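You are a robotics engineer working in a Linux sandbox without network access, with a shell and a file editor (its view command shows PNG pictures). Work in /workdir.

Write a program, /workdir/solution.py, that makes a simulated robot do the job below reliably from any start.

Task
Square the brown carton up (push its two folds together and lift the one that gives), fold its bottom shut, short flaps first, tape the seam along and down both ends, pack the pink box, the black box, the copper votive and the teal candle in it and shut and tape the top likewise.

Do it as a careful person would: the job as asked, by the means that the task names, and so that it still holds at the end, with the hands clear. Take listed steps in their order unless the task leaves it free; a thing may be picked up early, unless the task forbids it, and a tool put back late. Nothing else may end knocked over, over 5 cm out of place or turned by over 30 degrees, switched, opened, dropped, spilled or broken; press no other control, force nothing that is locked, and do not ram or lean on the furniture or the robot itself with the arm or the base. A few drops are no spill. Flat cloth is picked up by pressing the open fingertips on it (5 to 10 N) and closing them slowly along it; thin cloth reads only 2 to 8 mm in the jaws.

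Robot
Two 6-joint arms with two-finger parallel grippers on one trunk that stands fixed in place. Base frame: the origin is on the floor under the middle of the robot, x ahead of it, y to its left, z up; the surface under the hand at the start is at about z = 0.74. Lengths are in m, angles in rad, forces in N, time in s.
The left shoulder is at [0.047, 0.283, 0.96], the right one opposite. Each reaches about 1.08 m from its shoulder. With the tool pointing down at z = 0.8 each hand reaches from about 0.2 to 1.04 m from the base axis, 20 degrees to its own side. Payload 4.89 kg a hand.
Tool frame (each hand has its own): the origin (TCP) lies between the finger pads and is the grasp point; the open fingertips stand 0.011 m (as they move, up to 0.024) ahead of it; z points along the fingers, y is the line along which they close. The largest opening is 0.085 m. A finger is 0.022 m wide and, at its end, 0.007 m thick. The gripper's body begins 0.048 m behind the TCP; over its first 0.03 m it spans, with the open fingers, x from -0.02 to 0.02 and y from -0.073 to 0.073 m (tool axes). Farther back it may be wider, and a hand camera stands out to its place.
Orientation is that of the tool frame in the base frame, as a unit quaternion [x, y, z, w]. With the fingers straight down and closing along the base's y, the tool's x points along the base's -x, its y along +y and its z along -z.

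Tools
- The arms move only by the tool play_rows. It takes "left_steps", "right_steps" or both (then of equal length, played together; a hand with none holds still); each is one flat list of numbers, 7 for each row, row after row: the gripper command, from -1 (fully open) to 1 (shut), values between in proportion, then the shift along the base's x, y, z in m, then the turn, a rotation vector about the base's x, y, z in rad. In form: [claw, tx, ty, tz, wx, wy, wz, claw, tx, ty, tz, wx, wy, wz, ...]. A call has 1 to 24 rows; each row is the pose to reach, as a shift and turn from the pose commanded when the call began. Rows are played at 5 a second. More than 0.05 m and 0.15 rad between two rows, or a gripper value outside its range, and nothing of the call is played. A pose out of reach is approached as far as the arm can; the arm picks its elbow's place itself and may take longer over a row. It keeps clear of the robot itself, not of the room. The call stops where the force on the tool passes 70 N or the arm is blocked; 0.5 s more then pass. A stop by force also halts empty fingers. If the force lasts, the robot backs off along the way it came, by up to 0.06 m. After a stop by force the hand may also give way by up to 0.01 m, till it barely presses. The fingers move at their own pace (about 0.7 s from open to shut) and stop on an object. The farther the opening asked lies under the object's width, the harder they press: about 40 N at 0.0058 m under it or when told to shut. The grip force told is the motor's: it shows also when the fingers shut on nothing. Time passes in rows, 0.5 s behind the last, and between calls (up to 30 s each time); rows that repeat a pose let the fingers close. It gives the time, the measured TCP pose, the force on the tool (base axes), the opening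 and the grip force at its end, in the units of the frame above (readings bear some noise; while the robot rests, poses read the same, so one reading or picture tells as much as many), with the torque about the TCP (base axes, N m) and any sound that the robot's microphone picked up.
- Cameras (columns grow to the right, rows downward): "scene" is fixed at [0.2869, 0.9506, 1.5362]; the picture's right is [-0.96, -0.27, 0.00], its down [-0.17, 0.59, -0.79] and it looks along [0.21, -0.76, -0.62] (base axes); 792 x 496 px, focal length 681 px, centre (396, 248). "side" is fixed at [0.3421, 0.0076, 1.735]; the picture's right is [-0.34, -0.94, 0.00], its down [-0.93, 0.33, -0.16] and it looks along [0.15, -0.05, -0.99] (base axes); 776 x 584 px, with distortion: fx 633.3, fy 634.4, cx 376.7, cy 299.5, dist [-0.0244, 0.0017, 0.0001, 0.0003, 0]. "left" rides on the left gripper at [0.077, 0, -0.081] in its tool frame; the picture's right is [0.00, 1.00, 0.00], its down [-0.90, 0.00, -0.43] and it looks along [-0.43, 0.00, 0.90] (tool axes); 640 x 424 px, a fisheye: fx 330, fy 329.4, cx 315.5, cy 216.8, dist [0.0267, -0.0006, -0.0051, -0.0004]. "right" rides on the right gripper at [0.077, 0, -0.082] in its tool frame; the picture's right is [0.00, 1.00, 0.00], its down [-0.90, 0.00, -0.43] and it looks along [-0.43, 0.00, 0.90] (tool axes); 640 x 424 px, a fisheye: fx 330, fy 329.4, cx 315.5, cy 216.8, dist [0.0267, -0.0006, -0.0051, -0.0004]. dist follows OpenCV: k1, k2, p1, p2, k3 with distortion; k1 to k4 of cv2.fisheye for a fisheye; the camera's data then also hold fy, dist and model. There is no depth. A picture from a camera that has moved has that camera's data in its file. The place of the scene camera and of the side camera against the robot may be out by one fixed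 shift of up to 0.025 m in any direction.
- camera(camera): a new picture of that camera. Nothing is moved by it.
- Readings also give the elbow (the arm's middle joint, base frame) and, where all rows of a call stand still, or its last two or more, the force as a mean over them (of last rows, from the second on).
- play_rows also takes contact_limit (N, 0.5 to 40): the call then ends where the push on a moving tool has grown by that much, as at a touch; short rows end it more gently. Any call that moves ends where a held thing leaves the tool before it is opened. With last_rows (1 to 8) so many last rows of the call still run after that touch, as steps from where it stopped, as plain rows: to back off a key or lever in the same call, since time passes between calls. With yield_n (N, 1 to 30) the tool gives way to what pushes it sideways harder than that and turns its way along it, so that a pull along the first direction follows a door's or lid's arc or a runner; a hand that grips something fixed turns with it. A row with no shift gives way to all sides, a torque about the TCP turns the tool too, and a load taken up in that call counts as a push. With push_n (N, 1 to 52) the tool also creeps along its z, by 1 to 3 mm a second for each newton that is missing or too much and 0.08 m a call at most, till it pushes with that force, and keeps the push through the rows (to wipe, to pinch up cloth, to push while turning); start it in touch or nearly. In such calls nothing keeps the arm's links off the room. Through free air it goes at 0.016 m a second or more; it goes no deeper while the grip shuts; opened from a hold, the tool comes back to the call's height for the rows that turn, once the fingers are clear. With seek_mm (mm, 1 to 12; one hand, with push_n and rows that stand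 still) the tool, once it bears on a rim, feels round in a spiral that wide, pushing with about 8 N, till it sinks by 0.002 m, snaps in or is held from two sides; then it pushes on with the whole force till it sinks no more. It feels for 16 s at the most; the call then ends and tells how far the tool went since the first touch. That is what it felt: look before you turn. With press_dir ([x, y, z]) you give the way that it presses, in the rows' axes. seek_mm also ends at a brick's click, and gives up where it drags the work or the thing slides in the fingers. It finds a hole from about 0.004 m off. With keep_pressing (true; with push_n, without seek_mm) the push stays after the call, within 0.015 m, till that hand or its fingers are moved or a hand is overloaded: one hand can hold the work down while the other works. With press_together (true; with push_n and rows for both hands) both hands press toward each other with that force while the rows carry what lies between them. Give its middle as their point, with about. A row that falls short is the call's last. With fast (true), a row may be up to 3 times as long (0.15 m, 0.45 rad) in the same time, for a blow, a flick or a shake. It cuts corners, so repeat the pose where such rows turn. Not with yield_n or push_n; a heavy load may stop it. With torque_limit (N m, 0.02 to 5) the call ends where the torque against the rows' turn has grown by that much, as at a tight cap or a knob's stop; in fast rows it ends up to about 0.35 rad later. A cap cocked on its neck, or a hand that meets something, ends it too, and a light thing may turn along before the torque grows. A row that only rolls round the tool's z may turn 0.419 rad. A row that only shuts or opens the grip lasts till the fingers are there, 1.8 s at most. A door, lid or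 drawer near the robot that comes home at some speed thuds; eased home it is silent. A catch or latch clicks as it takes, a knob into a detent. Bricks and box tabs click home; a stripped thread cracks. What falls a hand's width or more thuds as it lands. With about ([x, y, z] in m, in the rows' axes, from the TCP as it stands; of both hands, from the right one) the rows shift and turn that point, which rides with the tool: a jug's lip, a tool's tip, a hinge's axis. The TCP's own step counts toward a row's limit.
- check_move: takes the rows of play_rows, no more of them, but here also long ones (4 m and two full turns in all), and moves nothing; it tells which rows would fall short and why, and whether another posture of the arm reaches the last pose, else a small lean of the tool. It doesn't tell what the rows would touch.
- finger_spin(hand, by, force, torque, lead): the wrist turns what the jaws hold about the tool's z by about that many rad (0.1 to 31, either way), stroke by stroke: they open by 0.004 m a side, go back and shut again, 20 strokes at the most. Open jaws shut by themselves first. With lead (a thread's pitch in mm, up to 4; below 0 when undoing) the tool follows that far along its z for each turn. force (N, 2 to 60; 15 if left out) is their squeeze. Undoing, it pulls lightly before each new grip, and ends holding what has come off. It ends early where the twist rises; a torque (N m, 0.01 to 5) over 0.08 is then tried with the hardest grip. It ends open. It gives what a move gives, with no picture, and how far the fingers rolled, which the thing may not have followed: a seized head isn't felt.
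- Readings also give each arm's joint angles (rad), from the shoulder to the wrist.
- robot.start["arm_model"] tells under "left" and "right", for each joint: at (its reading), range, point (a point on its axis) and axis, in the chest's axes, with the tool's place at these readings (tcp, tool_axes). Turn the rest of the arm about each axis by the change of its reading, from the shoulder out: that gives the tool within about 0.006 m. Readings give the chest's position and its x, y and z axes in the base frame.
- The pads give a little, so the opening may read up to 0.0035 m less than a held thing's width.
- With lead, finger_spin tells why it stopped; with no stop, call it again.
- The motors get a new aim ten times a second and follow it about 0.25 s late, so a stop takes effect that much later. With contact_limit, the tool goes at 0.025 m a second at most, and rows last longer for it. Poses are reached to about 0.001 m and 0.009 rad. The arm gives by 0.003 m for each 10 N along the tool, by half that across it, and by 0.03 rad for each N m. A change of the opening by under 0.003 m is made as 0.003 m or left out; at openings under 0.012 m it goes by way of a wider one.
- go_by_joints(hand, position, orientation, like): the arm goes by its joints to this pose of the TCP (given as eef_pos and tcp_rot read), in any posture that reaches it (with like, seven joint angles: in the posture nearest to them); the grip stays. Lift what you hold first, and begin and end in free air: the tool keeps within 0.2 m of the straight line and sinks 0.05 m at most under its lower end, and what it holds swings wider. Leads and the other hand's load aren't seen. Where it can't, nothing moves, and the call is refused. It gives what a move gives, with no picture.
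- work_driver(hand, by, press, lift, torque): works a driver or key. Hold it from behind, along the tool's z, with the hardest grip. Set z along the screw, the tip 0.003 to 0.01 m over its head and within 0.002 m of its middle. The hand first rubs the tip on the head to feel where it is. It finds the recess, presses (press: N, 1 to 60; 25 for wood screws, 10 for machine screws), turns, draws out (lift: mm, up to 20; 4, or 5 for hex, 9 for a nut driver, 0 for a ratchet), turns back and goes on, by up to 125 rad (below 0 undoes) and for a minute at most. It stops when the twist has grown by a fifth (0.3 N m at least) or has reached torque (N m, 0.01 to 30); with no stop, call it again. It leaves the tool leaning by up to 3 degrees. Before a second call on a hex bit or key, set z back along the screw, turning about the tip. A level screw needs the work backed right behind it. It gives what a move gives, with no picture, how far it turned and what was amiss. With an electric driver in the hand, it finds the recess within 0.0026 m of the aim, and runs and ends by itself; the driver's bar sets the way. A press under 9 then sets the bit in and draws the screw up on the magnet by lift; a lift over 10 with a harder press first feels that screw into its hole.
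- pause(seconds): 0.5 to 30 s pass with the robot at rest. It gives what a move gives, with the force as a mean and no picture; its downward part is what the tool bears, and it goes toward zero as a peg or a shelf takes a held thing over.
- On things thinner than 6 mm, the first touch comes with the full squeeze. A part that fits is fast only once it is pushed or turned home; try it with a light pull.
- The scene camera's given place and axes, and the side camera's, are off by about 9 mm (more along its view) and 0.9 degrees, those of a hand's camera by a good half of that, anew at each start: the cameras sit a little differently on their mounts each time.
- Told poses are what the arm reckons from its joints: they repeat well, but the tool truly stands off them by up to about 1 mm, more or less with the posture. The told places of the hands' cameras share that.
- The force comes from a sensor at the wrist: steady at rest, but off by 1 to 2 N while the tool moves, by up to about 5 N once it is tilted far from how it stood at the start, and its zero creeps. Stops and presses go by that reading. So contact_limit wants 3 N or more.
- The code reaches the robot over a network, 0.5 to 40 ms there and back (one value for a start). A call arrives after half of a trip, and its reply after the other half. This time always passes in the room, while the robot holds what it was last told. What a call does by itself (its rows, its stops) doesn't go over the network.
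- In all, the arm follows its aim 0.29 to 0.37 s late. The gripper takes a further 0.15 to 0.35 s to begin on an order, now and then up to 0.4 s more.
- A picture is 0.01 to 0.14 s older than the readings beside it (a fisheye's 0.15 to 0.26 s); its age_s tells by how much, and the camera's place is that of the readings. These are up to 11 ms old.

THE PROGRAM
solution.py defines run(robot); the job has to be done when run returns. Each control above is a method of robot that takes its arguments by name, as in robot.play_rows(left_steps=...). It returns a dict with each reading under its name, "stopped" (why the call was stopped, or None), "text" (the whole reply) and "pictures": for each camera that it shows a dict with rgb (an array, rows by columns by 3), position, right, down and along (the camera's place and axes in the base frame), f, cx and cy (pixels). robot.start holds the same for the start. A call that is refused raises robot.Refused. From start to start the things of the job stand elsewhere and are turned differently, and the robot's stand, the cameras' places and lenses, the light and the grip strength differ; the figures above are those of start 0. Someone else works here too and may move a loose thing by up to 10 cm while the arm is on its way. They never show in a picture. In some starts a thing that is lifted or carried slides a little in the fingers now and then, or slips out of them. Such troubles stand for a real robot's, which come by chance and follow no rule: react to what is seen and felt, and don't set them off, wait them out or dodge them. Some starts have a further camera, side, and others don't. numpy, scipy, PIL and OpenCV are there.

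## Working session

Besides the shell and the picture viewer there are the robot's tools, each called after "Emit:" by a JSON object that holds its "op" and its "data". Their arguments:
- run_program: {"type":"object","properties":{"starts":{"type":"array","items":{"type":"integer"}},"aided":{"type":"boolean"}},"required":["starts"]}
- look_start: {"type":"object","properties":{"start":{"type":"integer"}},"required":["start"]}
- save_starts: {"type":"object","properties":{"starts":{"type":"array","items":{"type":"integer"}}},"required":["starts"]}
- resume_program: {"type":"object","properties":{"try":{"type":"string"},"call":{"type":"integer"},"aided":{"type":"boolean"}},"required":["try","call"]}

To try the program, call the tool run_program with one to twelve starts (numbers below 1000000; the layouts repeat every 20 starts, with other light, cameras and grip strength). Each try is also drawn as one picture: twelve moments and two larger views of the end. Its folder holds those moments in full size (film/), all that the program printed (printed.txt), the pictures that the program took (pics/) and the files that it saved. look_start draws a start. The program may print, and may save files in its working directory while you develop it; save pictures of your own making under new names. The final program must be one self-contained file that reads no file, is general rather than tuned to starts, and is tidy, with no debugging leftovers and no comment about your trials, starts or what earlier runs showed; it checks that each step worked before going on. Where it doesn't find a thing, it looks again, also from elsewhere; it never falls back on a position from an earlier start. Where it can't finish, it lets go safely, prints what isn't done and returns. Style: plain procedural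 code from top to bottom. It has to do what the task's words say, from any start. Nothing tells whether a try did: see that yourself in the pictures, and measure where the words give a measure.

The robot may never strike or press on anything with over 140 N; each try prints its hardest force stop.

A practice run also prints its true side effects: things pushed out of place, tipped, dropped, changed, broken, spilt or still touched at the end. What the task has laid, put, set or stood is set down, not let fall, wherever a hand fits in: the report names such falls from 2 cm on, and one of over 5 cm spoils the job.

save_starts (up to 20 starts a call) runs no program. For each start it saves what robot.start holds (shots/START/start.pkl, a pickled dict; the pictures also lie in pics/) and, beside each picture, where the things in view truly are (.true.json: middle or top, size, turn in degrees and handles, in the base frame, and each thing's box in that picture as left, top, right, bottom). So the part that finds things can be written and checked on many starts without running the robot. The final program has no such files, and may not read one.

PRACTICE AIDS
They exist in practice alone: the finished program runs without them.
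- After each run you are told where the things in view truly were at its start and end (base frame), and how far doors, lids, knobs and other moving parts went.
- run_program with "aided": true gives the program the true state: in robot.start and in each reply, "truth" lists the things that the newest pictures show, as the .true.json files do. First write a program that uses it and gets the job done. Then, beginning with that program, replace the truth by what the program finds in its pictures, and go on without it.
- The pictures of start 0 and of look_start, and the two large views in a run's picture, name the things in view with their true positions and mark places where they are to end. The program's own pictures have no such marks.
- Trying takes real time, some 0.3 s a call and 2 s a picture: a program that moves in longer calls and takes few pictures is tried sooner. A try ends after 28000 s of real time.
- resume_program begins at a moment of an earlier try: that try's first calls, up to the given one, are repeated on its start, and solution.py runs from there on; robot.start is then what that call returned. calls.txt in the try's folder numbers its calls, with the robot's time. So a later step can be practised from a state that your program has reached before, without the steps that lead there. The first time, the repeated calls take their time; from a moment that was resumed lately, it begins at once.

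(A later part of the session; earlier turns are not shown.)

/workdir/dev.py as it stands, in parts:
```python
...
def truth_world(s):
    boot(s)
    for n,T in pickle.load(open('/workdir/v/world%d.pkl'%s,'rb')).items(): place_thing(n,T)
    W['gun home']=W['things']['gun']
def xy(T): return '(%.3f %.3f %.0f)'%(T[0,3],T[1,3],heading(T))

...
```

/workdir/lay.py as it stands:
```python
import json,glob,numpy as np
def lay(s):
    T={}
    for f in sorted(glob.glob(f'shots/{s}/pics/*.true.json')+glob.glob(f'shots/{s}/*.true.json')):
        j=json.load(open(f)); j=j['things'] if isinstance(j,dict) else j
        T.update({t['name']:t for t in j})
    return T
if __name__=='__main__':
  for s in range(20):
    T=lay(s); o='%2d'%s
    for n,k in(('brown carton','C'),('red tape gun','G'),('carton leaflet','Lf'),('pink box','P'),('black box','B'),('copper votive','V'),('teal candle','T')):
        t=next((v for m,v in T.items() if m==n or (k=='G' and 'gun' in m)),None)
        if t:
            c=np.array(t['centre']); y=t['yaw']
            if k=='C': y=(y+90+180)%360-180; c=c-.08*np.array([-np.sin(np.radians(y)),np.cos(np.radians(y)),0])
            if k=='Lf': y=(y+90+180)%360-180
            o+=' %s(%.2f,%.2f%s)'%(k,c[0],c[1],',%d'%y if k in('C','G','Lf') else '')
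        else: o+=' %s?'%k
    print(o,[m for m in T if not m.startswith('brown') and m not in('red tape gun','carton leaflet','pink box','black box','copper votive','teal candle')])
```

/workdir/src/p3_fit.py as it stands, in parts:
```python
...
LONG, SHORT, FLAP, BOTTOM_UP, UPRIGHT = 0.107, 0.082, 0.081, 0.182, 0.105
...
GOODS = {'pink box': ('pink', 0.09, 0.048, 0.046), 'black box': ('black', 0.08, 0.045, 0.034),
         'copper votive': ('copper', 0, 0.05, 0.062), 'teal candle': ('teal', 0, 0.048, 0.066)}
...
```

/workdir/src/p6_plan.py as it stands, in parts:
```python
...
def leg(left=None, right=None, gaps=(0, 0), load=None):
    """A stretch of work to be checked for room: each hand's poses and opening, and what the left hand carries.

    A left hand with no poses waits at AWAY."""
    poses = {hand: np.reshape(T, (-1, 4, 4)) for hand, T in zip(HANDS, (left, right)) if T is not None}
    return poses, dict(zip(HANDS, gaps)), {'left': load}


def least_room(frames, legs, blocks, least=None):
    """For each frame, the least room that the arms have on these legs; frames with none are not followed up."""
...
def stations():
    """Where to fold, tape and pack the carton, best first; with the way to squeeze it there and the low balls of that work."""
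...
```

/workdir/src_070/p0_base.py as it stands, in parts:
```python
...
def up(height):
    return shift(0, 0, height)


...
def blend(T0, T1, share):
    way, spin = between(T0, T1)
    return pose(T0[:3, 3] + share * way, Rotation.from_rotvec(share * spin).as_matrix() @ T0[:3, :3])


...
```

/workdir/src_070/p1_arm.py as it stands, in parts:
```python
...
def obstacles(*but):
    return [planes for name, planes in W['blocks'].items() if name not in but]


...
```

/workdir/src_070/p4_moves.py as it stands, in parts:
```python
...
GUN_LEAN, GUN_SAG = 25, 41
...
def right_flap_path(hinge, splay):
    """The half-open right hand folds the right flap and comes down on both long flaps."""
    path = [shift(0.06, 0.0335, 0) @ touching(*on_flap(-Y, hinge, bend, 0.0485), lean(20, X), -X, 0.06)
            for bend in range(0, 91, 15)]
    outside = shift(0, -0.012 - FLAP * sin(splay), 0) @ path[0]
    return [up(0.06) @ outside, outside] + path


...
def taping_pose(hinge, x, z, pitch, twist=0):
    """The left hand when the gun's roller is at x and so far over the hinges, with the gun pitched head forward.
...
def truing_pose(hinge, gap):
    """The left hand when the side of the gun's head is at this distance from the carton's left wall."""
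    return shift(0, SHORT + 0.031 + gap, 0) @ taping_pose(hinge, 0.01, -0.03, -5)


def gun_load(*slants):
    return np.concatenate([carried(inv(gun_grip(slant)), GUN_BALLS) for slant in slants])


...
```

```bash
cd /workdir && cat t2.py && cat par && nproc && cat t_ai.py && cat mk && cat e_fw.py && cat e_q.py
```

```text
exec(open('dev.py').read())
for s in map(int,sys.argv[1:]):
    truth_world(s); t=time.time(); o=str(s)
    try:
        P,moves=plan_work(); S=W['station']; k=[np.allclose(x[0],S) and x[1]==W['spread'] for x in stations()].index(True)
        fixed=obstacles('carton',*GOODS)
        r=min(least_room(S[None],l,b)[0] for l,b in((taping_legs(UPRIGHT)+taping_legs(BOTTOM_UP),obstacles('carton','gun',*GOODS)),(closing_legs(UPRIGHT,25)+closing_legs(BOTTOM_UP,0)+packing_legs()+tumble_legs(W['spread']),fixed)))
        o+=' st#%d %s %.0f | slide %s'%(k,xy(S),r*1000,xy(inv(W['things']['flat'])@P))
        for n,F in moves: o+=' %s[%.0f]%s'%(n[:4],choose_grasp(n,True)[2]*1000,xy(F)); place_thing(n,F)
        place_carton('lying',P@SQUARED); o+=' |2'
        for n,F in plan_clearing(True)[0]: o+=' %s[%.0f]%s'%(n[:4],choose_grasp(n,True)[2]*1000,xy(F)); place_thing(n,F)
        place_carton('splayed',S); o+=' then'
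        for n in GOODS:
            o+=' %.0f'%(choose_grasp(n)[2]*1000)
            if choose_grasp(n)[2]<.002: o+='/%.0f'%(choose_grasp(n,True)[2]*1000)
            del W['blocks'][n]
    except Stuck as e: o+=' '+str(e)
    print(o,'%.1fs'%(time.time()-t))
#!/bin/bash
export OMP_NUM_THREADS=1 OPENBLAS_NUM_THREADS=1
(python3 $1 0 1 2 3 4 5 6 7 8 9 > v/o1.txt 2>&1 &  python3 $1 10 11 12 13 14 15 16 17 18 19 > v/o2.txt 2>&1; wait); cat v/o1.txt v/o2.txt
2
exec(open('dev.py').read())
for s in map(int,sys.argv[1:]):
    truth_world(s); print(s,'table',xy(W['things']['table']),'leaflet',xy(W['things']['leaflet']))
    places = grid(0.44, 0.05, 0.12, 0.2, 0.01)
    frames = vec([pose(place) @ turn(Z, yaw) for place in places for yaw in range(-16, 41, 4)])
    bulk = np.r_[box_balls(0.125, 0.1, 0.01, 0.26), box_balls(0.145, 0.12, 0.15, 0.19), box_balls(0.145, 0.09, 0.02, 0.2)]
    fixed = obstacles('carton', *GOODS)
    RR=[table_room(frames, 0.115, 0.09), ball_gap(carried(frames, bulk), fixed)]
    ok=np.min(RR,0)>-.005; frames=frames[ok]; RR=[r[ok] for r in RR]
    def rm(l,b,fr):
        poses,gaps,loads=l; out=[]
        for part in np.array_split(fr,len(fr)//400+1):
            q={h:solve_joints(h,part[:,None]@T) for h,T in poses.items()}
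            out.append(room({'left': solve_joints('left', AWAY), **q},b,gaps,loads).min(1))
        return np.concatenate(out)
    for hinge,spin in((UPRIGHT,0),(BOTTOM_UP,0),(BOTTOM_UP,4)):
        for l in taping_legs(hinge):
            RR.append(rm(l,obstacles('carton','gun',*GOODS),frames@turn(Z,spin))); ok=np.min(RR,0)>-.03; frames=frames[ok]; RR=[r[ok] for r in RR]
    RR=np.array(RR); m=RR.min(0)
    for i in np.argsort(-m)[:4]: print('  ',xy(frames[i]),(RR[:,i]*1000).round())
    why(frames[m.argmax()],taping_legs(UPRIGHT)+taping_legs(BOTTOM_UP),[n for n in W['blocks'] if n not in('carton','gun',*GOODS)])
#!/usr/bin/env python3
"""mk LAST [RUNDIR FIRST] | mk final"""
import sys,pickle,glob,subprocess,base64,zlib,re
a=sys.argv[1:]
s=''.join(open(f).read() for f in sorted(glob.glob('/workdir/src/p[0-9]*.py')))
if a[0]=='final':
    s=re.sub(r'\n *trace\(.*','',s).rstrip()+'\n'
else:
    state,first=None,0
    if len(a)>1:
        d=glob.glob('/workdir/runs/%s*'%a[1])[0]; first=int(a[2]); Wd=pickle.load(open(d+'/state.pkl','rb'))[first]
        c=[l.split() for l in open(d+'/calls.txt')]; c=[x for x in c if float(x[1])<=Wd['reply']['time']+.051 and x[3]!='camera'][-1]
        print('resume',d.split('/')[-1],'call',c); state=base64.b64encode(zlib.compress(pickle.dumps(Wd)))
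    s+='\nSTATE, FIRST, LAST, SPY = %r, %d, %d, [%s]\n'%(state,first,int(a[0])+1,__import__('os').environ.get('SPY',''))+open('/workdir/src/x_dev.py').read()+(open('/workdir/'+__import__('os').environ['EXP']).read() if 'EXP' in __import__('os').environ else '')
open('/workdir/solution.py','w').write(s); compile(s,'solution.py','exec'); subprocess.run('date')


def walls(hinge, ends=(-1, 1), hand='right'):
    F = W['things']['carton']
    for e in ends:
        best = None
        for back, aside, high in itertools.product((0.1, 0.13, 0.07), (0, -0.05, 0.05, -0.1, 0.1), (0.08, 0.12, 0.16, 0.2)):
            eye, tg = apply(F, (e * (LONG + back), aside, hinge + high)), apply(F, (e * LONG, 0, hinge - 0.03))
            for turn_ in (0, 60, -60):
                T = viewpoint(hand, eye, tg, turn(Z, turn_)[:3, :3] @ unit((tg - eye) * (1, 1, 0)))
                q = {h: solve_joints(h, T if h == hand else W['aim'][h]) for h in HANDS}
                fr = room(q, obstacles(), dict.fromkeys(HANDS, WIDE), only=hand)
                c = (high + 0.03) / back + 5 * abs(aside) + abs(turn_) / 200
                if fr > 0.025 and (best is None or c < best[0]):
                    best = c, T
        if best:
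            travel(**{hand: best[1]}, **{hand + '_gap': WIDE})
            trace('WALL', e, hinge, len(DEV['pics']))
            look(hand)


def checked(hinge):
    tape_seam(hinge)
    travel(left=AWAY)
    W['robot'].camera(camera='scene')
    walls(hinge)


STEPS[4] = ('tape its bottom', lambda: checked(BOTTOM_UP))
STEPS[9] = ('tape its top', lambda: checked(UPRIGHT))
_lay = lay_tape


def lay_tape(hinge):
    look('left')
    r = _lay(hinge)
    look('left')
    return r


_lay2, _trace = lay_tape, trace


def trace(*a):
    if a and isinstance(a[0], str) and a[0].startswith('near, top'):
        DEV['far'] = True
    _trace(*a)


def lay_tape(hinge):
    DEV['far'] = False
    r = _lay2(hinge)
    trace('LAID', r, DEV['far'], heard('snap'))
    return r or (DEV['far'] and heard('snap') > 0)


_play = play


def lay_tape(hinge):
    global play
    frame = W['things']['carton']

    def split(rows, **o):
        P = rows['left']
        trace('rows', len(P))
        for i in range(0, len(P), 2):
            _play({'left': P[i:i + 2]}, **o)
            trace('   j', np.degrees(W['reply']['left_joint angles']).round(), np.degrees(norm(between(W['at']['left'], W['aim']['left'])[1])), W['reply']['left_ft_torque'])
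    play = split
    travel(left=frame @ taping_pose(hinge, -0.145, 0.01, 15))
    play = _play
    raise SystemExit
```

```bash
cd /workdir && ./tp '071_*' | head -120
```

```text
== runs/071_start205
===== 4 tape its bottom; 
G[ 3. -1. 1.] tw1.5 le-0.2 ; G[ 4. -1. 1.] tw2.0 le-0.5 ; handle 0.012 0.944; G[ 4. -1. 1.] tw2.0 le-0.5 ; wall -0.121 4.5 6.8 0; wall -0.121 4.5 6.31 1; H 1 0 T; H 3 0 T; H 6 0 T; wall 0.12 3.2 6.4 1; wall 0.12 3.2 5.8 2; H 2 0 T; N -0.121 0.009 0.132 0.12; G[ 4. -3. 4.] tw3.3 le-1.5 ; LAID T T 1; 
G[ 7. -0. -11.] tw-13.7 le0.3 ; ===== 9 tape its top; 
G[ 2. -1. 1.] tw0.2 le-0.3 ; G[ 2. -1. 1.] tw0.1 le-0.4 ; handle 0.012 0.941; G[ 2. -1. 1.] tw0.1 le-0.4 ; wall -0.122 3.2 6.1 1; wall -0.122 3.2 5.5 2; H 1 0 T; H 3 0 T; H 6 0 T; wall 0.118 3.2 6.69 1; wall 0.118 3.2 6.0 2; H 2 0 T; N -0.122 0.007 0.129 0.118; G[ 3. -3. 4.] tw2.0 le-2.0 ; LAID T T 1; 
G[ 6. 0. -9.] tw-13.5 le0.8 ; 
== runs/071_start208
===== 4 tape its bottom; 
G[ 4. -1. 3.] tw0.1 le-0.7 ; G[ 4. -1. 3.] tw-0.0 le-0.6 ; handle 0.008 0.927; G[ 4. -1. 3.] tw-0.0 le-0.6 ; wall -0.119 11 4.8 0; wall -0.119 11 4.6 1; H 1 0 T; H 3 0 T; H 6 0 T; wall 0.122 11 5.1 1; wall 0.122 11 4.88 2; H 2 0 T; N -0.119 0.012 0.136 0.122; G[11. -4. 5.] tw0.3 le-3.0 ; LAID T T 1; 
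G[11. -0. 2.] tw-2.0 le-0.2 ; ===== 9 tape its top; 
G[ 4. -1. 3.] tw-0.5 le-0.6 ; G[ 4. -1. 3.] tw-0.7 le-0.9 ; handle 0.008 0.898; G[ 4. -1. 3.] tw-0.7 le-0.9 ; wall -0.122 8 6.0 1; wall -0.122 8 5.5 2; H 1 0 T; H 3 0 T; H 6 0 T; wall 0.118 11 5.4 1; wall 0.118 11 4.81 2; H 2 0 T; N -0.122 0.009 0.131 0.118; G[ 8. -4. 5.] tw1.5 le-3.2 ; LAID T T 1; 
G[ 8. -0. 3.] tw-0.8 le0.0 ; 
== runs/071_start301
===== 4 tape its bottom; 
G[-1. -1. 1.] tw2.2 le-0.8 ; G[-0. -0. 0.] tw1.5 le-0.1 ; handle 0.008 0.954; G[-0. -0. 0.] tw1.5 le-0.1 ; wall -0.12 11 4.2 1; wall -0.12 11 3.7 2; H 1 0 T; H 3 0 T; H 6 0 T; wall 0.118 11 4.4 1; wall 0.118 11 2.9 1; H 1 0 T; N -0.12 0.007 0.131 0.118; G[ 6. -3. 2.] tw2.6 le-3.4 ; LAID T T 1; 
G[ 5. -1. -24.] tw-21.4 le0.9 ; G[ 2. -0. -11.] tw-15.1 le0.7 ; ===== 9 tape its top; 
G[ 1. -1. -11.] tw-15.1 le0.4 ; G[-0. -1. -0.] tw0.2 le-0.7 ; G[-1. -0. 1.] tw0.5 le-0.1 ; handle 0.012 0.929; G[-1. -0. 1.] tw0.5 le-0.1 ; wall -0.122 11 4.9 1; wall -0.122 11 4.1 2; H 1 0 T; H 2 0 T; H 5 0 T; wall 0.113 11 3.4 1; wall 0.113 11 4.1 2; H 2 0 T; N -0.122 0.005 0.127 0.113; G[ 5. -6. 5.] tw3.4 le-6.1 ; LAID T T 1; 
G[ 8. -0. -9.] tw-13.1 le0.3 ; 
== runs/071_start304
===== 4 tape its bottom; 
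G[ 7. -1. 2.] tw-2.1 le-0.8 ; G[ 6. -0. 2.] tw-1.7 le-0.1 ; handle 0.012 0.946; G[ 6. -0. 2.] tw-1.7 le-0.1 ; wall -0.122 4.5 7.1 0; wall -0.122 4.5 6.9 1; H 1 0 T; H 2 0 T; H 6 0 T; wall 0.123 3.2 6.8 1; wall 0.123 3.2 7.2 2; H 2 0 T; N -0.122 0.011 0.134 0.123; G[ 7. -1. 3.] tw-0.6 le-1.2 ; LAID T T 1; 
G[ 7. -1. 3.] tw-1.4 le-0.2 ; ===== 9 tape its top; 
G[ 7. -1. 2.] tw-1.9 le-0.3 ; G[ 7. -1. 2.] tw-2.5 le-0.4 ; handle 0.012 0.949; G[ 7. -1. 2.] tw-2.5 le-0.4 ; wall -0.124 4.5 7.5 1; wall -0.124 4.5 6.7 2; H 1 0 T; H 2 0 T; H 6 0 T; wall 0.123 3.2 6.2 1; wall 0.123 3.2 6.8 2; H 2 0 T; N -0.124 0.01 0.131 0.123; G[ 8. -1. 3.] tw-1.5 le-0.9 ; LAID T T 1; 
G[ 9. -1. 3.] tw-1.8 le-0.2 ; 
== runs/071_start310
===== 4 tape its bottom; 
G[ 0. -1. 2.] tw1.5 le-0.7 ; G[ 4. -1. -7.] tw-12.7 le-0.2 ; handle 0.004 0.155; G[ 1. -1. 1.] tw1.0 le-0.8 ; G[ 4. -1. -8.] tw-12.8 le-0.1 ; handle 0.004 0.151; G[ 1. -1. 1.] tw1.1 le-0.7 ; G[ 4. -1. -8.] tw-13.2 le-0.4 ; handle 0.004 0.159; G[ 2. -1. 1.] tw1.2 le-0.9 ; G[ 5. -1. -8.] tw-13.1 le0.0 ; handle 0.004 0.15; G[ 5. -0. -8.] tw-13.2 le0.1 ; G[ 3. -1. 2.] tw0.8 le-0.4 ; G[ 6. -0. -7.] tw-11.3 le0.2 ; handle 0.008 0.237; G[ 4. -0. 2.] tw0.8 le-0.5 ; G[ 6. -0. -7.] tw-11.7 le0.2 ; handle 0.008 0.174; G[ 4. -1. 2.] tw0.6 le-0.5 ; G[ 7. -0. -7.] tw-12.4 le0.2 ; handle 0.008 0.177; G[ 4. -1. 1.] tw0.4 le-1.1 ; G[ 7. -0. -7.] tw-11.9 le0.0 ; handle 0.008 0.175; G[ 7. 0. -7.] tw-12.3 le0.7 ; G[ 5. -0. 1.] tw0.9 le-0.2 ; G[ 9. -1. -9.] tw-12.7 le-0.2 ; handle 0.008 0.167; G[ 7. -1. 2.] tw0.9 le-0.5 ; G[10. -0. -9.] tw-12.9 le0.0 ; handle 0.012 0.168; G[ 7. -1. 2.] tw1.7 le-0.4 ; G[10. -0. -9.] tw-12.6 le0.4 ; handle 0.012 0.171; G[ 7. -1. 1.] tw0.7 le-0.4 ; G[ 11. -1. -10.] tw-13.1 le0.1 ; handle 0.012 0.169; G[11. -0. -9.] tw-12.8 le0.5 ;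 G[ 6. -1. 2.] tw0.1 le-0.3 ; G[ 6. -1. 1.] tw-1.0 le-0.3 ; handle 0.012 0.935; G[ 6. -1. 1.] tw-1.0 le-0.3 ; wall -0.121 11 5.1 0; wall -0.121 11 3.6 0; tape did not catch; wall -0.119 11 4.7 0; wall -0.119 11 4.1 1; H 2 0 T; H 2 0 T; H 5 0 T; wall 0.121 11 3.5 1; wall 0.121 11 3.1 2; H 2 0 T; N -0.119 0.008 0.14 0.121; G[ 15. -11. 7.] tw2.4 le-8.4 ; LAID F T 0; 
G[18. -0. -8.] tw-11.3 le0.0 ; 
== runs/071_start311
===== 4 tape its bottom; 
G[ 3. -0. 3.] tw0.1 le-0.7 ; G[ 3. -1. 3.] tw-0.0 le-0.4 ; handle 0.0 0.965; G[ 3. -1. 3.] tw-0.0 le-0.4 ; wall -0.12 11 5.8 0; wall -0.12 11 4.4 1; H 1 0 T; H 3 0 T; H 6 0 T; wall 0.121 11 5.5 1; wall 0.121 11 6.6 2; H 2 0 T; N -0.12 0.01 0.135 0.121; G[ 9. -4. 6.] tw1.2 le-3.5 ; LAID T T 1; 
G[ 9. -0. -8.] tw-12.5 le0.2 ; ===== 9 tape its top; 
G[ 2. -0. 1.] tw-0.4 le0.1 ; G[ 3. -1. 1.] tw-0.2 le-1.1 ; handle 0.0 0.962; G[ 2. -0. 1.] tw-0.2 le-0.5 ; wall -0.12 11 6.0 1; wall -0.12 11 5.0 2; H 1 0 T; H 2 0 T; H 6 0 T; wall 0.12 11 5.3 1; wall 0.12 11 0.9 2; H 2 0 T; whole = ready_gun(hinge) and lay_tape(hinge); G[ 7. -10. 6.] tw3.6 le-9.3 ; G[ 9. 0. -9.] tw-12.9 le0.4 ; 
== runs/071_start409
===== 4 tape its bottom; 
G[ 8. -0. 1.] tw0.6 le0.2 ; G[ 8. -0. 1.] tw0.6 le0.2 ; handle 0.012 0.929; G[ 8. -0. 1.] tw0.6 le0.2 ; wall -0.124 11 6.4 0; wall -0.124 11 6.1 1; H 2 0 T; H 2 0 T; H 5 0 T; wall 0.123 11 5.4 1; wall 0.123 11 5.74 2; H 2 0 T; N -0.124 0.008 0.136 0.123; G[14. -4. 3.] tw1.6 le-3.2 ; LAID F T 1; 
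G[16. -1. -9.] tw-12.2 le0.2 ; ===== 9 tape its top; 
G[ 3. -1. -1.] tw1.5 le-0.4 ; G[ 3. -1. -1.] tw1.1 le-1.0 ; handle 0.0 0.942; G[ 3. -1. -1.] tw1.1 le-1.0 ; wall -0.123 8 6.2 1; wall -0.123 8 5.0 2; H 2 0 T; H 2 0 T; H 5 0 T; wall 0.117 11 5.4 1; wall 0.117 11 5.4 2; H 2 0 T; N -0.123 0.007 0.129 0.117; G[ 7. -2. -2.] tw0.0 le-1.8 ; LAID T T 1; 
G[ 10. -1. -15.] tw-16.1 le-0.0 ; 
== runs/071_start416

== runs/071_start417
===== 4 tape its bottom; 
G[ 0. -1. -0.] tw0.3 le-0.3 ; G[-1. -1. -1.] tw0.2 le-0.5 ; handle 0.0 0.972; G[-1. -1. -1.] tw0.2 le-0.5 ; wall -0.12 3.2 6.0 1; wall -0.12 3.2 5.63 2; H 1 0 T; H 2 0 T; H 5 0 T; wall 0.119 3.2 6.1 1; wall 0.119 3.2 6.7 2; H 2 0 T; N -0.12 0.006 0.13 0.119; G[ 1. -2. 1.] tw1.9 le-2.6 ; LAID T T 1; 
G[-0. -0. -5.] tw-6.7 le-0.2 ; ===== 9 tape its top; 
G[-1. -1. -3.] tw0.7 le-0.9 ; G[-1. -1. -3.] tw0.7 le-0.6 ; handle 0.0 0.979; G[-2. -1. -3.] tw0.7 le-0.6 ; wall -0.123 4.5 7.1 1; wall -0.123 4.5 6.5 2; H 1 0 T; H 2 0 T; H 5 0 T; wall 0.112 3.2 6.2 1; wall 0.112 3.2 7.7 2; H 2 0 T; N -0.123 0.005 0.124 0.112; G[ 0. -2. -2.] tw0.6 le-2.4 ; LAID T T 1; 
G[ 1. -1. -3.] tw-0.4 le-0.2 ; 
== runs/071_start418
===== 4 tape its bottom; 
```

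```bash
cd /workdir && cat dev.py && cat sub.py && cat > t_aj.py <<'E'
exec(open('dev.py').read())
for s in map(int,sys.argv[1:]):
    truth_world(s); t=time.time()
    st=stations()
    if not st: print(s,'none'); continue
    S=st[0][0]; o='%d %s %.1fs'%(s,xy(S),time.time()-t)
    for hinge in (UPRIGHT,BOTTOM_UP):
        a=up(0.06)@truing_pose(hinge,0.025)
        for high in (0.03,0.05):
            a2=up(high+.03)@truing_pose(hinge,0.025)
            b=taping_pose(hinge,-0.145,high,15)
            P=[blend(a2,b,k) for k in np.linspace(0,1,6)]
            r=[least_room(S[None],[leg([T],right_flap_path(hinge,0)[-1],(0.022,0.06),gun_load(GUN_LEAN))],obstacles('carton','gun',*GOODS))[0] for T in P]
            o+=' | '+' '.join('%.0f'%(x*1000) for x in r)
    print(o)
E
time ./par t_aj.py
```

```text
import pickle,glob,time,json,os,sys
exec(''.join(open(f).read() for f in sorted(glob.glob('/workdir/src/p[0-9]*.py'))))
from lay import lay
class R: pass
def boot(s):
    W.clear(); r=R(); r.start=pickle.load(open(f'/workdir/shots/{s%20}/start.pkl','rb')); start_up(r)
    W['mount']={h:inv(W['at'][h])@camera_pose(r.start['pictures'][h]) for h in HANDS}
    W['askew']={h:np.eye(4) for h in HANDS}
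    return r
def survey_views(s):
    if s>9: V=run_views('023_start%d'%s,range(8)); W['things']={}; W['askew']={h:np.eye(4) for h in HANDS}; W['blocks']={k:W['blocks'][k] for k in ('bench','mast','head') if k in W['blocks']}; return V,lay(s)
    boot(s); d=sorted(glob.glob(f'/workdir/runs/02[23]_start{s}'))[-1]; out=pickle.load(open(d+'/views.pkl','rb'))
    fs=[f for f in sorted(glob.glob(d+'/pics/*.png')) if '/000_' not in f]; V=[]; T=lay(s%20)
    for p,f in zip(out,fs):
        p['rgb']=cv2.imread(f)[:,:,::-1].copy(); W['at']=p['at']; V.append(make_view(p['hand'],p))
        W['mount'][p['hand']]=inv(p['at'][p['hand']])@camera_pose(p)
        t=p['truth']; T.update({x['name']:x for x in (t['things'] if isinstance(t,dict) else t)})
    return V,T
def show(ims,f='/workdir/v/a.png',cols=4,w=480):
    ims=[cv2.resize(np.ascontiguousarray(i),(w,int(w*ims[0].shape[0]/ims[0].shape[1])),interpolation=cv2.INTER_AREA if w<=i.shape[1] else cv2.INTER_CUBIC) for i in ims]
    ims=[i if i.ndim==3 else cv2.cvtColor(i,cv2.COLOR_GRAY2RGB) for i in ims]
    ims+=[ims[0]*0]*(-len(ims)%cols)
    cv2.imwrite(f,np.vstack([np.hstack(ims[i:i+cols]) for i in range(0,len(ims),cols)])[:,:,::-1])
def u8(c,k=140): return np.clip(np.nan_to_num(c*k,nan=0),0,255).astype(np.uint8)
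np.set_printoptions(suppress=True,precision=4,linewidth=200)
def draw(v,faces,im=None,col=(0,255,0)):
    im=u8(v['colours']) if im is None else im
    for f in faces:
        b=np.linspace(f,np.roll(f,-1,0),8,axis=1).reshape(-1,3); cv2.polylines(im,[np.round(project(v,b)*16).astype(np.int32)],True,col,1,cv2.LINE_AA,4)
    return im
def crop(im,uv,r): return cv2.getRectSubPix(im,(2*r,2*r),tuple(map(float,np.clip(uv,0,[639,423]))))
ar=np.arange
def truth_world(s):
    boot(s)
    for n,T in pickle.load(open('/workdir/v/world%d.pkl'%s,'rb')).items(): place_thing(n,T)
    W['gun home']=W['things']['gun']
def xy(T): return '(%.3f %.3f %.0f)'%(T[0,3],T[1,3],heading(T))

def trace(*a): print('   ',*[np.round(x,3) if isinstance(x,(float,np.ndarray,np.floating)) else x for x in a])
def run_views(d,idx=None):
    d=sorted(glob.glob('/workdir/runs/'+d))[-1]; boot(int(d.split('start')[-1])); out=pickle.load(open(d+'/views.pkl','rb'))
    fs=[f for f in sorted(glob.glob(d+'/pics/*.png')) if '/000_' not in f][-len(out):]; V=[]
    for i,(p,f) in enumerate(zip(out,fs)):
        if (idx is not None and i not in idx) or p['hand']=='scene': continue
        p['rgb']=cv2.imread(f)[:,:,::-1].copy(); W['at']=p['at']; W['reply']=p['reply']; v=make_view(p['hand'],p); v['truth']=p['truth']; V.append(v)
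        W['mount'][p['hand']]=inv(p['at'][p['hand']])@camera_pose(p); W['askew']=p['askew']; W['things']=p['things']; W['blocks']=p['blocks']
    return V
def state(d,k):
    d=sorted(glob.glob('/workdir/runs/'+d))[-1]; W.update(pickle.load(open(d+'/state.pkl','rb'))[k])

def why(frame,legs,blocks):
    for k,(poses,gaps,loads) in enumerate(legs):
        q={h:solve_joints(h,frame@T) for h,T in poses.items()}; b={h:arm_balls(h,q[h],gaps[h],loads.get(h)) for h in q}; d={}
        for h in q:
            lo,hi=W['limits'][h]; sl=np.minimum(q[h]-lo,hi-q[h]).min(0)*.3
            d[h[0]+'j%d'%np.nan_to_num(sl,nan=-1).argmin()]=np.nan_to_num(sl,nan=-1).min()
            d[h[0]+'own']=np.minimum(pair_gap(b[h][...,:5,:],b[h][...,18:,:]),pair_gap(b[h][...,9:17,:],b[h][...,23:,:])+.015).min()
            d[h[0]+'table']=(b[h][...,2]-b[h][...,3]).min()-TABLE+.025
            for n in blocks: d[h[0]+':'+n[:7]]=ball_gap(b[h],[W['blocks'][n]]).min()
        if len(q)==2: d['pair']=pair_gap(b['left'],b['right']).min()
        print('   leg',k,' '.join('%s=%.0f'%(n,v*1000) for n,v in sorted(d.items(),key=lambda x:np.nan_to_num(x[1],nan=-1))[:3] if not v>=.035))
def why2(s,*fr,lim=15):
  import io,contextlib
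  truth_world(s); bl=[n for n in W['blocks'] if n!='carton' and n not in GOODS]
  for f in fr:
    F=flat_pose(*f); b=io.StringIO()
    with contextlib.redirect_stdout(b):
        why(F,taping_legs(UPRIGHT)+taping_legs(BOTTOM_UP),[n for n in bl if n!='gun']); why(F,closing_legs(UPRIGHT,25)+closing_legs(BOTTOM_UP,0)+packing_legs()+tumble_legs(32)+tumble_legs(45),bl)
    names='tU2 tU1 tUt tB2 tB1 tBt cU0 cU1 cU2 cB0 cB1 cB2 spX spY p0 p1 p2 p3 t32b t32a t45b t45a'.split()
    bad=lambda l:[x for x in l.replace(' =','=').split()[2:] if '=' in x and float(x.split('=')[1])<lim]
    print(' ',f,'table %.3f'%table_room(F[None],.11,.085)[0],' | '.join(n+' '+' '.join(bad(l)) for n,l in zip(names,b.getvalue().split('\n')) if bad(l)))
def sub(f,a,b):
    f='/workdir/src/'+f if not f.startswith('/') else f
    s=open(f).read(); assert s.count(a)==1,(f,a,s.count(a)); open(f,'w').write(s.replace(a,b))
def redef(f,first,nxt,new):
    f='/workdir/src/'+f; s=open(f).read(); a=s.index(first); b=s.index(nxt,a+1) if nxt else len(s); open(f,'w').write(s[:a]+new+s[b:])
0 (0.520 0.020 8) 1.5s | 40 40 40 40 40 40 | 40 40 40 40 40 40 | 40 40 40 40 40 40 | 40 40 40 40 40 40
1 (0.520 0.040 8) 1.7s | 40 40 40 40 40 40 | 40 40 40 40 40 40 | 40 40 40 40 40 40 | 40 40 40 40 40 40
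2 (0.480 0.060 16) 1.7s | 39 40 40 27 24 38 | 37 40 40 40 35 40 | 40 40 40 40 40 38 | 40 40 40 40 40 32
3 (0.540 -0.020 16) 1.0s | 40 40 40 40 40 33 | 40 40 40 40 40 17 | 40 40 40 40 40 1 | 40 40 40 40 40 -9
4 (0.400 0.000 8) 1.5s | 40 40 40 16 18 36 | 40 40 40 30 29 40 | 40 40 40 40 40 40 | 40 40 40 40 40 40
5 (0.480 0.020 8) 1.7s | 40 40 40 40 39 40 | 40 40 40 40 40 40 | 40 40 40 40 40 40 | 40 40 40 40 40 40
6 (0.400 0.000 8) 1.2s | 40 40 40 15 18 36 | 40 40 40 30 29 40 | 40 40 40 40 40 40 | 40 40 40 40 40 40
7 (0.500 0.060 16) 1.6s | 40 40 40 39 35 40 | 40 40 40 40 40 40 | 40 40 40 40 40 31 | 39 40 40 40 40 25
8 (0.420 0.000 8) 1.6s | 40 40 40 26 25 40 | 40 40 40 39 36 40 | 40 40 40 40 40 40 | 40 40 40 40 40 40
9 (0.500 0.020 16) 2.3s | 40 40 40 40 40 40 | 40 40 40 40 40 37 | 40 40 40 40 40 22 | 40 40 40 40 40 13
10 (0.400 0.000 8) 1.7s | 40 40 40 16 18 36 | 40 40 40 30 29 40 | 40 40 40 40 40 40 | 40 40 40 40 40 40
11 (0.400 0.000 8) 2.5s | 40 40 40 16 18 36 | 40 40 40 30 29 40 | 40 40 40 40 40 40 | 40 40 40 40 40 40
12 (0.500 0.020 8) 2.6s | 40 40 40 40 40 40 | 40 40 40 40 40 40 | 40 40 40 40 40 40 | 40 40 40 40 40 40
13 (0.480 0.060 16) 1.8s | 38 40 40 27 23 37 | 36 40 40 40 35 40 | 40 40 40 40 40 38 | 40 40 40 40 40 32
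14 (0.540 0.040 8) 1.6s | 40 40 40 40 40 40 | 40 40 40 40 40 40 | 40 40 40 40 40 40 | 40 40 40 40 40 40
15 (0.420 0.000 8) 1.8s | 40 40 40 26 25 40 | 40 40 40 39 36 40 | 40 40 40 40 40 40 | 40 40 40 40 40 40
16 none
17 (0.500 0.060 16) 2.0s | 40 40 40 39 35 40 | 40 40 40 40 40 40 | 40 40 40 40 40 31 | 39 40 40 40 40 25
18 (0.460 0.040 16) 1.3s | 40 40 40 24 29 40 | 40 40 40 37 40 40 | 40 40 40 40 40 40 | 40 40 40 40 40 33
19 none
real	0m19.875s
user	0m27.524s
sys	0m3.194s
```

```bash
cd /workdir && cat rect5.py && python3 rect5.py 071_start409 071_start301 071_start208 071_start417 071_start205 071_start304
```

```text
"""rect5.py RUN... : for each taping of a run, the top view and both walls, small"""
exec(open('/workdir/dev.py').read())
import re
rows=[]
for d in sys.argv[1:]:
  for D in sorted(glob.glob('runs/'+d+'*')):
    d=D.split('/')[-1]
    S=pickle.load(open(D+'/state.pkl','rb')); P=pickle.load(open(D+'/views.pkl','rb'))
    Wl=[l.split() for l in open(D+'/log.txt') if ' WALL ' in l]
    row=[]
    for H in ('0.182','0.105'):
        ws=[w for w in Wl if w[3]==H]
        if not ws:
            row.append(np.zeros((110,410,3),np.uint8)); continue
        H=float(H); i0=int(ws[0][4]); T=P[i0]['things']['carton']; part=[]
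        def rect(i,pts):
            v=run_views(d,[i])[0]; uv=project(v,apply(T,pts))
            return np.clip(cv2.remap(v['raw'],uv.astype(np.float32),None,cv2.INTER_CUBIC)*1.2,0,255).astype(np.uint8)
        for side in (-1,0,1):
            if side==0:
                x,y=np.meshgrid(np.linspace(-.125,.125,250),np.linspace(.055,-.055,110))
                part.append(rect(i0-2,np.stack([x,y,np.full_like(x,H+.002)],-1))); continue
            w=[w for w in ws if int(w[2])==side]
            if not w: part.append(np.zeros((110,80,3),np.uint8)); continue
            y,z=np.meshgrid(np.linspace(.04,-.04,80),np.linspace(H+.005,H-.105,110))
            im=rect(int(w[0][4]),np.stack([np.full_like(y,side*(LONG+.0018)),y,z],-1)); im[65,:8]=255; im[:,-1]=0; im[:,0]=0
            part.append(im)
        row.append(np.hstack(part))
    im=np.ascontiguousarray(np.hstack(row)); cv2.putText(im,d[4:],(84,12),0,.4,(0,0,255),1); rows.append(im)
from PIL import Image
cols=2 if len(rows)>3 else 1
while len(rows)%cols: rows.append(0*rows[0])
Image.fromarray(np.vstack([np.hstack(rows[i:i+cols]) for i in range(0,len(rows),cols)])).save('v/a.png')
```

View /workdir/v/a.png

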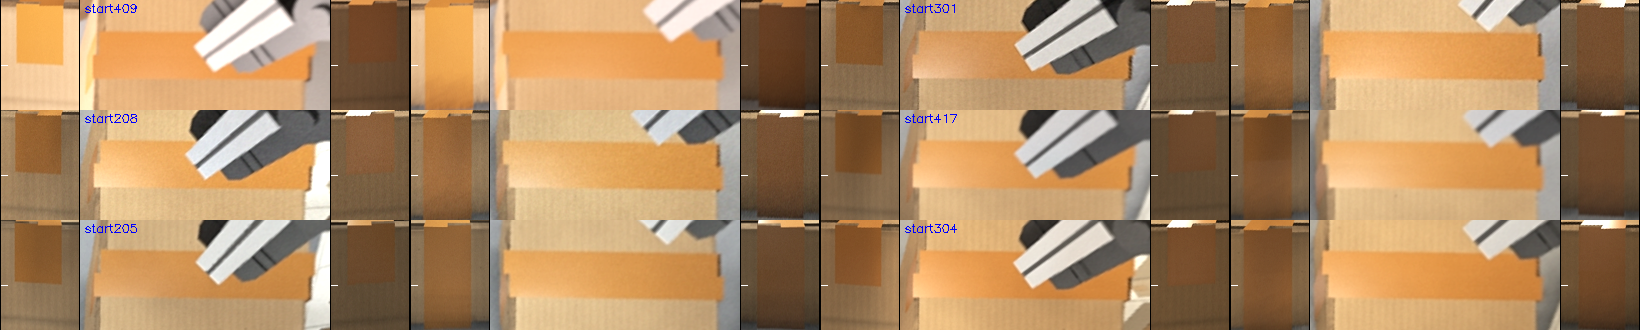

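```bash
cd /workdir && grep -n -A14 "near, top" runs/071_start310/log.txt | cut -c1-230; for d in runs/07[01]_* runs/069_* runs/06[78]_*; do awk -v d=${d##*/} '/near, top/{n=0;on=1;s="";next} on&&/   \. /{n++; if(/snap/){printf "%s snap at %d\n",d,n; on=0}} on&&n>5{printf "%s none\n",d; on=0}' $d/log.txt; done | awk '{c[$2" "$3" "$4]=c[$2" "$3" "$4]" "substr($1,10)} END{for(k in c)print k,c[k]}'
```

```text
455: 769.1 near, top, beyond, far -0.119 0.008 0.14 0.121
456- 771.1    . l[627, 48, 1035] F[12.8, 2.4, 4.1] o28g21 r[395, -86, 944] F[-4.6, -2.0, 21.3] o0 
457- 772.8    . l[615, 45, 1046] F[10.8, 2.2, 5.6] o29g22 r[395, -86, 944] F[-4.3, -1.3, 21.1] o0 
458- 774.4    . l[603, 42, 1058] F[11.8, 1.6, 5.3] o29g22 r[395, -86, 944] F[-4.5, -1.2, 21.3] o0 
459- 776.2    . l[587, 38, 1071] F[9.6, 1.8, 4.1] o29g22 r[395, -86, 944] F[-3.9, -1.2, 21.2] o0 
460- 778.3    . l[584, 37, 1070] F[3.3, 1.3, 1.2] o25g20 r[395, -86, 944] F[-3.6, -1.3, 21.1] o0 
461- 778.3 gun off [ 15. -11.   7.] twist 2.4 lean -8.4 [0.5, -0.19, -0.18]
462- 778.3   pic 61 left TRUE [0.386, 0.079, 0.871] -166.0 90 bbf=90 btf=1 bw=92 fbf=90 lbf=89 lw=87 rbf=89 rtf=0 rw=87
463- 778.3 LAID False True 0
464- 780.8    . l[628, 46, 1154] F[1.9, 0.7, -1.6] o22g22 r[395, -87, 944] F[-3.5, -1.6, 20.6] o0 
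465- 787.3    . l[394, 523, 939] F[0.8, -0.7, -3.8] o22g21 r[395, -87, 944] F[-2.6, -1.3, 20.4] o0 heard: snap
466- 787.3 gun off [18. -0. -8.] twist -11.3 lean 0.0 [-0.04, 0.46, 0.04]
467- 787.3   pic 62 left TRUE [0.386, 0.078, 0.871] -166.0 90 bbf=90 btf=1 bw=92 fbf=90 lbf=89 lw=87 rbf=89 rtf=0 rw=87
468- 787.3 slide 0.024
469- 790.7    . l[388, 520, 794] F[1.0, -1.1, -1.3] o22g22 r[395, -87, 944] F[-3.2, -1.9, 20.4] o0 
snap at 1  205 208 208 301 301 304 304 311 409 409 417 218 218 218 218 301 301 301 301 301 301 302 302 302 302 304 304 304 304 310 311 314 314 314 403 403 403 403 403 409 409 409 409 416 416 416 416 416 416 416
none    310
snap at 2  205 417 218 302 304 314 314
```

```bash
cd /workdir && sed -n 436,456p runs/071_start310/log.txt | cut -c1-200; echo; grep -B9 -A5 "near, top" runs/071_start301/log.txt | cut -c1-170;
```

```text
 747.6 tape heard 5 0 True
 748.9    . l[663, 55, 1070] F[1.9, 1.3, 0.3] o23g22 r[395, -86, 944] F[-1.6, -1.9, 20.7] o0 
 750.1    . l[661, 54, 1069] F[2.5, 0.7, 0.2] o23g22 r[395, -86, 944] F[-1.5, -1.6, 20.4] o0 
 751.4    . l[658, 53, 1070] F[2.1, 1.0, -0.3] o23g22 r[395, -86, 944] F[-1.6, -1.8, 20.5] o0 
 752.6    . l[655, 53, 1070] F[1.6, 0.6, -1.0] o23g21 r[395, -86, 944] F[-1.3, -1.7, 20.1] o0 
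 753.8    . l[652, 52, 1069] F[1.6, 0.6, 0.0] o23g22 r[395, -86, 944] F[-1.3, -1.6, 20.0] o0 
 755.0    . l[648, 51, 1069] F[2.5, 0.3, -0.1] o23g22 r[395, -86, 944] F[-1.2, -1.5, 20.7] o0 
 756.3    . l[646, 51, 1070] F[4.7, 1.0, -0.7] o23g22 r[395, -86, 944] F[-1.7, -1.4, 20.3] o0 
 757.7    . l[646, 51, 1061] F[4.8, 1.0, 0.2] o24g22 r[395, -86, 944] F[-1.6, -1.6, 20.4] o0 
 758.9    . l[646, 50, 1060] F[5.1, 1.2, 0.2] o24g22 r[395, -86, 944] F[-1.5, -1.6, 20.6] o0 
 760.1    . l[646, 51, 1060] F[5.3, 0.7, 0.2] o25g22 r[395, -86, 944] F[-1.7, -1.8, 20.3] o0 
 761.4    . l[646, 51, 1060] F[5.3, 0.9, 0.6] o26g21 r[395, -86, 944] F[-1.5, -1.3, 20.7] o0 
 762.6    . l[646, 51, 1060] F[4.8, 0.5, -0.4] o26g22 r[395, -86, 944] F[-1.7, -1.6, 20.7] o0 heard: rip
 763.9    . l[646, 52, 1060] F[5.6, 0.9, 0.3] o28g22 r[395, -86, 944] F[-1.6, -1.5, 20.7] o0 
 763.9 wall 0.121 11 3.523 1
 765.7    . l[646, 51, 1041] F[5.3, 0.6, 0.8] o28g22 r[395, -86, 944] F[-1.6, -1.7, 20.4] o0 heard: rip
 765.7 wall 0.121 11 3.164 2
 765.7 tape heard 2 0 True
 769.1    . l[646, 52, 1016] F[5.4, 1.1, 0.7] o28g22 r[395, -86, 944] F[-1.5, -1.5, 20.7] o0 
 769.1 near, top, beyond, far -0.119 0.008 0.14 0.121
 771.1    . l[627, 48, 1035] F[12.8, 2.4, 4.1] o28g21 r[395, -86, 944] F[-4.6, -2.0, 21.3] o0 

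 305.9    . l[750, 122, 1059] F[1.5, -2.0, -1.6] o24g22 r[538, -66, 944] F[-2.1, -1.8, 17.0] o0 
 307.1    . l[750, 122, 1058] F[1.7, -2.4, -1.7] o25g22 r[538, -66, 944] F[-2.0, -1.9, 17.3] o0 
 308.2    . l[750, 121, 1059] F[0.4, -2.1, -1.9] o26g21 r[538, -66, 944] F[-2.4, -2.0, 17.2] o0 heard: rip
 309.4    . l[750, 122, 1058] F[1.9, -2.2, -2.0] o27g22 r[538, -66, 944] F[-2.0, -1.9, 17.1] o0 
 309.4 wall 0.118 11 4.448 1
 311.2    . l[751, 122, 1039] F[0.2, -2.1, -1.1] o27g22 r[538, -66, 944] F[-1.9, -1.9, 17.1] o0 
 311.2 wall 0.118 11 2.954 1
 311.2 tape heard 1 0 True
 314.6    . l[750, 122, 1015] F[1.1, -2.3, -1.2] o27g22 r[538, -66, 944] F[-2.2, -1.7, 17.2] o0 heard: rip
 314.6 near, top, beyond, far -0.12 0.007 0.131 0.118
 316.6    . l[731, 112, 1031] F[3.4, -0.9, -0.7] o27g22 r[538, -66, 944] F[-2.1, -1.7, 17.1] o0 heard: snap
 318.6    . l[730, 111, 1031] F[-0.5, -2.4, -1.4] o23g21 r[538, -66, 944] F[-1.8, -1.6, 17.2] o0 
 318.6 gun off [ 6. -3.  2.] twist 2.6 lean -3.4 [0.57, -0.38, 0.32]
 318.6   pic 22 left TRUE [0.494, 0.094, 0.871] -154.0 90 bbf=90 btf=1 bw=92 fbf=90 lbf=89 lw=87 rbf=89 rtf=0 rw=87
 318.6 LAID True True 1
--
 827.8    . l[772, 73, 980] F[-0.3, -3.8, -1.3] o24g22 r[521, -48, 865] F[-2.0, -0.4, 12.2] o0 
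 829.0    . l[772, 73, 979] F[0.1, -3.9, -1.8] o25g21 r[521, -48, 865] F[-2.2, -0.3, 12.0] o0 heard: rip
 830.1    . l[772, 73, 981] F[0.8, -3.6, -1.6] o26g22 r[521, -48, 865] F[-1.9, -0.1, 12.4] o0 
 831.3    . l[772, 73, 981] F[0.4, -3.5, -1.5] o27g22 r[521, -48, 865] F[-2.1, -0.5, 12.1] o0 
 831.3 wall 0.113 11 3.404 1
 833.1    . l[772, 73, 961] F[1.2, -3.8, -1.3] o28g22 r[521, -48, 865] F[-2.0, -0.3, 11.7] o0 heard: rip
 833.1 wall 0.113 11 4.143 2
 833.1 tape heard 2 0 True
 836.5    . l[772, 73, 937] F[0.7, -3.1, -0.9] o28g22 r[521, -48, 865] F[-2.2, -0.4, 12.1] o0 heard: snap, rip, rip
 836.5 near, top, beyond, far -0.122 0.005 0.127 0.113
 838.5    . l[751, 70, 953] F[3.9, -3.1, 0.1] o28g22 r[521, -48, 865] F[-2.3, -0.6, 12.3] o0 heard: snap
 840.5    . l[749, 69, 953] F[-0.4, -3.7, -0.6] o24g22 r[521, -48, 865] F[-1.8, -0.5, 12.0] o0 
 840.5 gun off [ 5. -6.  5.] twist 3.4 lean -6.1 [0.57, -0.58, 0.31]
 840.5   pic 58 left TRUE [0.514, 0.113, 0.792] 10.0 90 bbf=90 btf=90 bw=92 ftf=90 lbf=89 ltf=89 lw=87 rbf=89 rtf=89
 840.5 LAID True True 1
```

```bash
cd /workdir && grep -n "GOODS = " -A4 src/p3_fit.py src/p2_see.py; ./lg 071_start416 2 2 | cut -c1-220 | head -50; for r in 301 409 208; do ./lg 071_start$r 5 5 | grep -v pic | cut -c1-130 | sed -n '3,7p;12,16p'; done
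```

```text
src/p3_fit.py:184:GOODS = {'pink box': ('pink', 0.09, 0.048, 0.046), 'black box': ('black', 0.08, 0.045, 0.034),
src/p3_fit.py-185-         'copper votive': ('copper', 0, 0.05, 0.062), 'teal candle': ('teal', 0, 0.048, 0.066)}
src/p3_fit.py-186-
src/p3_fit.py-187-
src/p3_fit.py-188-def flat_shape():
 114.0 ===== 2 stand it on end
 122.5 l[230,112,870] F3,0,-1 o46 r[208,-101,870] F0,0,1 o46
 125.8 l[275,109,824] F3,1,-1 o46 r[255,-104,824] F0,0,1 o46
 128.1 l[275,109,824] F2,0,-1 o4g17 r[255,-104,824] F0,0,1 o4g17
 132.9 l[523,9,1038] F0,0,2 o4g16 r[318,-49,1038] F-1,0,1 o4g16
 134.8 l[527,10,994] F1,0,3 o4g17 r[323,-48,1016] F-4,1,6 o4g17 @ 7 (right hand): the force on the tool passed its limit at 78 N
 137.1 l[527,8,994] F0,0,3 o30 r[323,-48,1016] F-1,0,-2 o30 
 138.4 l[539,-35,1046] F-1,0,1 o30 r[333,-91,1068] F-1,0,-2 o30 
 145.7 l[313,101,1128] F0,0,0 o30 r[314,-119,1126] F0,0,-1 o30 
145.7 pic 15 left [0.384,0.032,0.86] -162.0 66 btf=9 ftf=1 lbf=1 lw=87 rtf=-1
145.7 pic 16 right
 145.7 sleeve [ 0.421 -0.029 -12.66 7.991 9.522 -17.772 -7.97 -18.516] 0.212 0.212
 145.7 lying [ 0.422 -0.126 16.788 1.958 1.629 0.401 0. 15.593] 0.204 0.292
 145.7 lying [ 0.393 0.021 18.79 37.85 -0. 32.67 -2.639 -0.222] 0.245 0.154
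 145.7 lying [ 0.416 0.025 6.035 37.663 -10.416 19.412 0.305 -1.487] 0.222 0.219
 150.4 l[277,18,1222] F-1,1,0 o30 r[217,-170,1164] F0,0,-1 o30 
150.4 pic 17 left [0.384,0.032,0.86] -162.0 66 btf=9 lbf=1 lw=87 rtf=-1
150.4 pic 18 right
 150.4 sleeve [ 0.414 -0.031 -7.572 -1.499 6.824 -5.468 -12.42 -22.869] 0.321 0.352
 150.4 lying [ 0.293 -0.043 1.48 6.789 6.203 17.38 -12.315 30.637] 0.252 0.271
 150.4 lying [ 0.419 -0.029 17.447 8.282 3.968 20.782 9.486 13.103] 0.32 0.392
 150.4 lying [ 0.291 -0.001 3.709 33.951 -35.095 26.477 -7.274 29.755] 0.275 0.339
 156.2 l[378,183,1242] F0,0,0 o30 r[377,-200,1241] F0,1,0 o30 
156.2 pic 19 left
156.2 pic 20 right
 156.2 sleeve [ 0.414 -0.061 17.48 4.55 6.433 18.579 1.323 0. ] 0.278 0.417
 156.2 lying [ 0.419 -0.126 16.866 1.021 2.501 0.216 -6.033 -1.953] 0.228 0.359
 156.2 lying [ 0.424 -0.146 14.584 15.456 6.464 7.641 0. 16.416] 0.202 0.381
 156.2 lying [ 0.412 -0.006 18.346 35.52 -1.246 -0.681 -2.997 -11.592] 0.189 0.362
 156.2 Traceback (most recent call last):
 File "solution.py",line 2150,in run
 step()
 File "solution.py",line 1717,in stand_on_end
 raise Stuck('the carton could not be stood on end')
<run_path>.Stuck: the carton could not be stood on end

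 162.0 r[377,-200,1321] F1,0,-1 o30 
 165.8 l[377,183,1322] F0,1,0 o30  >> [0.384,0.032,0.86] -162.0 66 lbf=1
 392.5 l[465,134,934] F0,-1,-1 o60 r[582,-109,934] F2,-1,-2 o60
 394.3 l[472,119,873] F1,-1,-1 o60 r[573,-92,874] F1,-1,-2 o60
 395.9 l[477,107,873] F-2,6,-1 o60 r[567,-81,874] F4,-6,-2 o61
 400.5 l[546,149,909] F-4,2,3 o60 r[576,-58,909] F3,-6,-2 o61
 402.5 l[547,149,855] F-3,1,6 o60 r[575,-58,854] F1,-5,0 o61
 413.6 bottom shut [ 0.54 -0.007 19.949 14.885 90. 75.858 90. 90.053] 0.339 0.31
 421.8 l[529,181,913] F0,-1,0 o60 r[557,-88,913] F0,0,-1 o60
 423.6 l[531,162,852] F0,-1,1 o60 r[555,-71,853] F0,1,-2 o60
 425.2 l[533,150,852] F-1,4,0 o60 r[554,-58,852] F0,-6,-1 o61
 429.6 l[509,144,882] F-4,2,3 o60 r[538,-63,882] F3,-6,-1 o61
 435.8 l[414,57,877] F-4,1,0 o61 r[499,-157,877] F-1,-1,0 o60
 437.4 l[419,45,877] F-5,6,0 o61 r[495,-146,878] F2,-7,0 o60
 442.0 l[474,71,912] F-1,5,-1 o61 r[531,-126,912] F0,-8,-1 o60
 444.0 l[475,70,858] F-1,4,2 o61 r[532,-126,858] F0,-9,1 o60
 446.0 l[461,118,936] F0,-1,-1 o61 r[544,-173,937] F-2,-3,-1 o60
 459.2 l[450,80,855] F-4,1,0 o61 r[512,-141,855] F-1,-1,0 o60
 460.8 l[453,68,856] F-6,8,-1 o61 r[510,-129,856] F2,-7,2 o60
 465.2 l[438,61,885] F-2,5,1 o59g2 r[497,-136,885] F2,-9,-2 o61g3
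 467.4 l[438,61,814] F-3,5,2 o59g2 r[497,-136,813] F2,-9,-3 o61g2
 469.4 l[425,107,894] F0,-1,-1 o62 r[509,-183,894] F-1,-3,-2 o60
 349.8 l[415,138,877] F-1,1,-1 o60 r[498,-76,877] F0,-1,2 o60
 351.4 l[420,127,877] F-3,6,-2 o60 r[494,-64,877] F2,-6,2 o60
 356.1 l[474,150,912] F0,2,-1 o60 r[531,-46,911] F3,-6,-2 o60
 358.1 l[475,150,858] F0,2,2 o61 r[531,-47,857] F3,-7,0 o60
 360.1 l[461,198,937] F1,-2,1 o60 r[545,-92,936] F1,-1,-2 o60
 374.4 l[450,158,856] F0,0,-1 o60 r[513,-63,856] F0,-1,2 o60
 376.1 l[452,146,856] F-3,6,0 o61 r[510,-51,856] F3,-6,3 o60
 380.5 l[438,140,886] F-3,3,1 o61 r[496,-57,885] F5,-7,-4 o61
 382.7 l[438,140,814] F-3,3,0 o61 r[497,-57,814] F4,-5,-4 o60
 384.9 l[425,187,894] F0,-2,0 o60 r[509,-104,894] F2,-1,-2 o60
```

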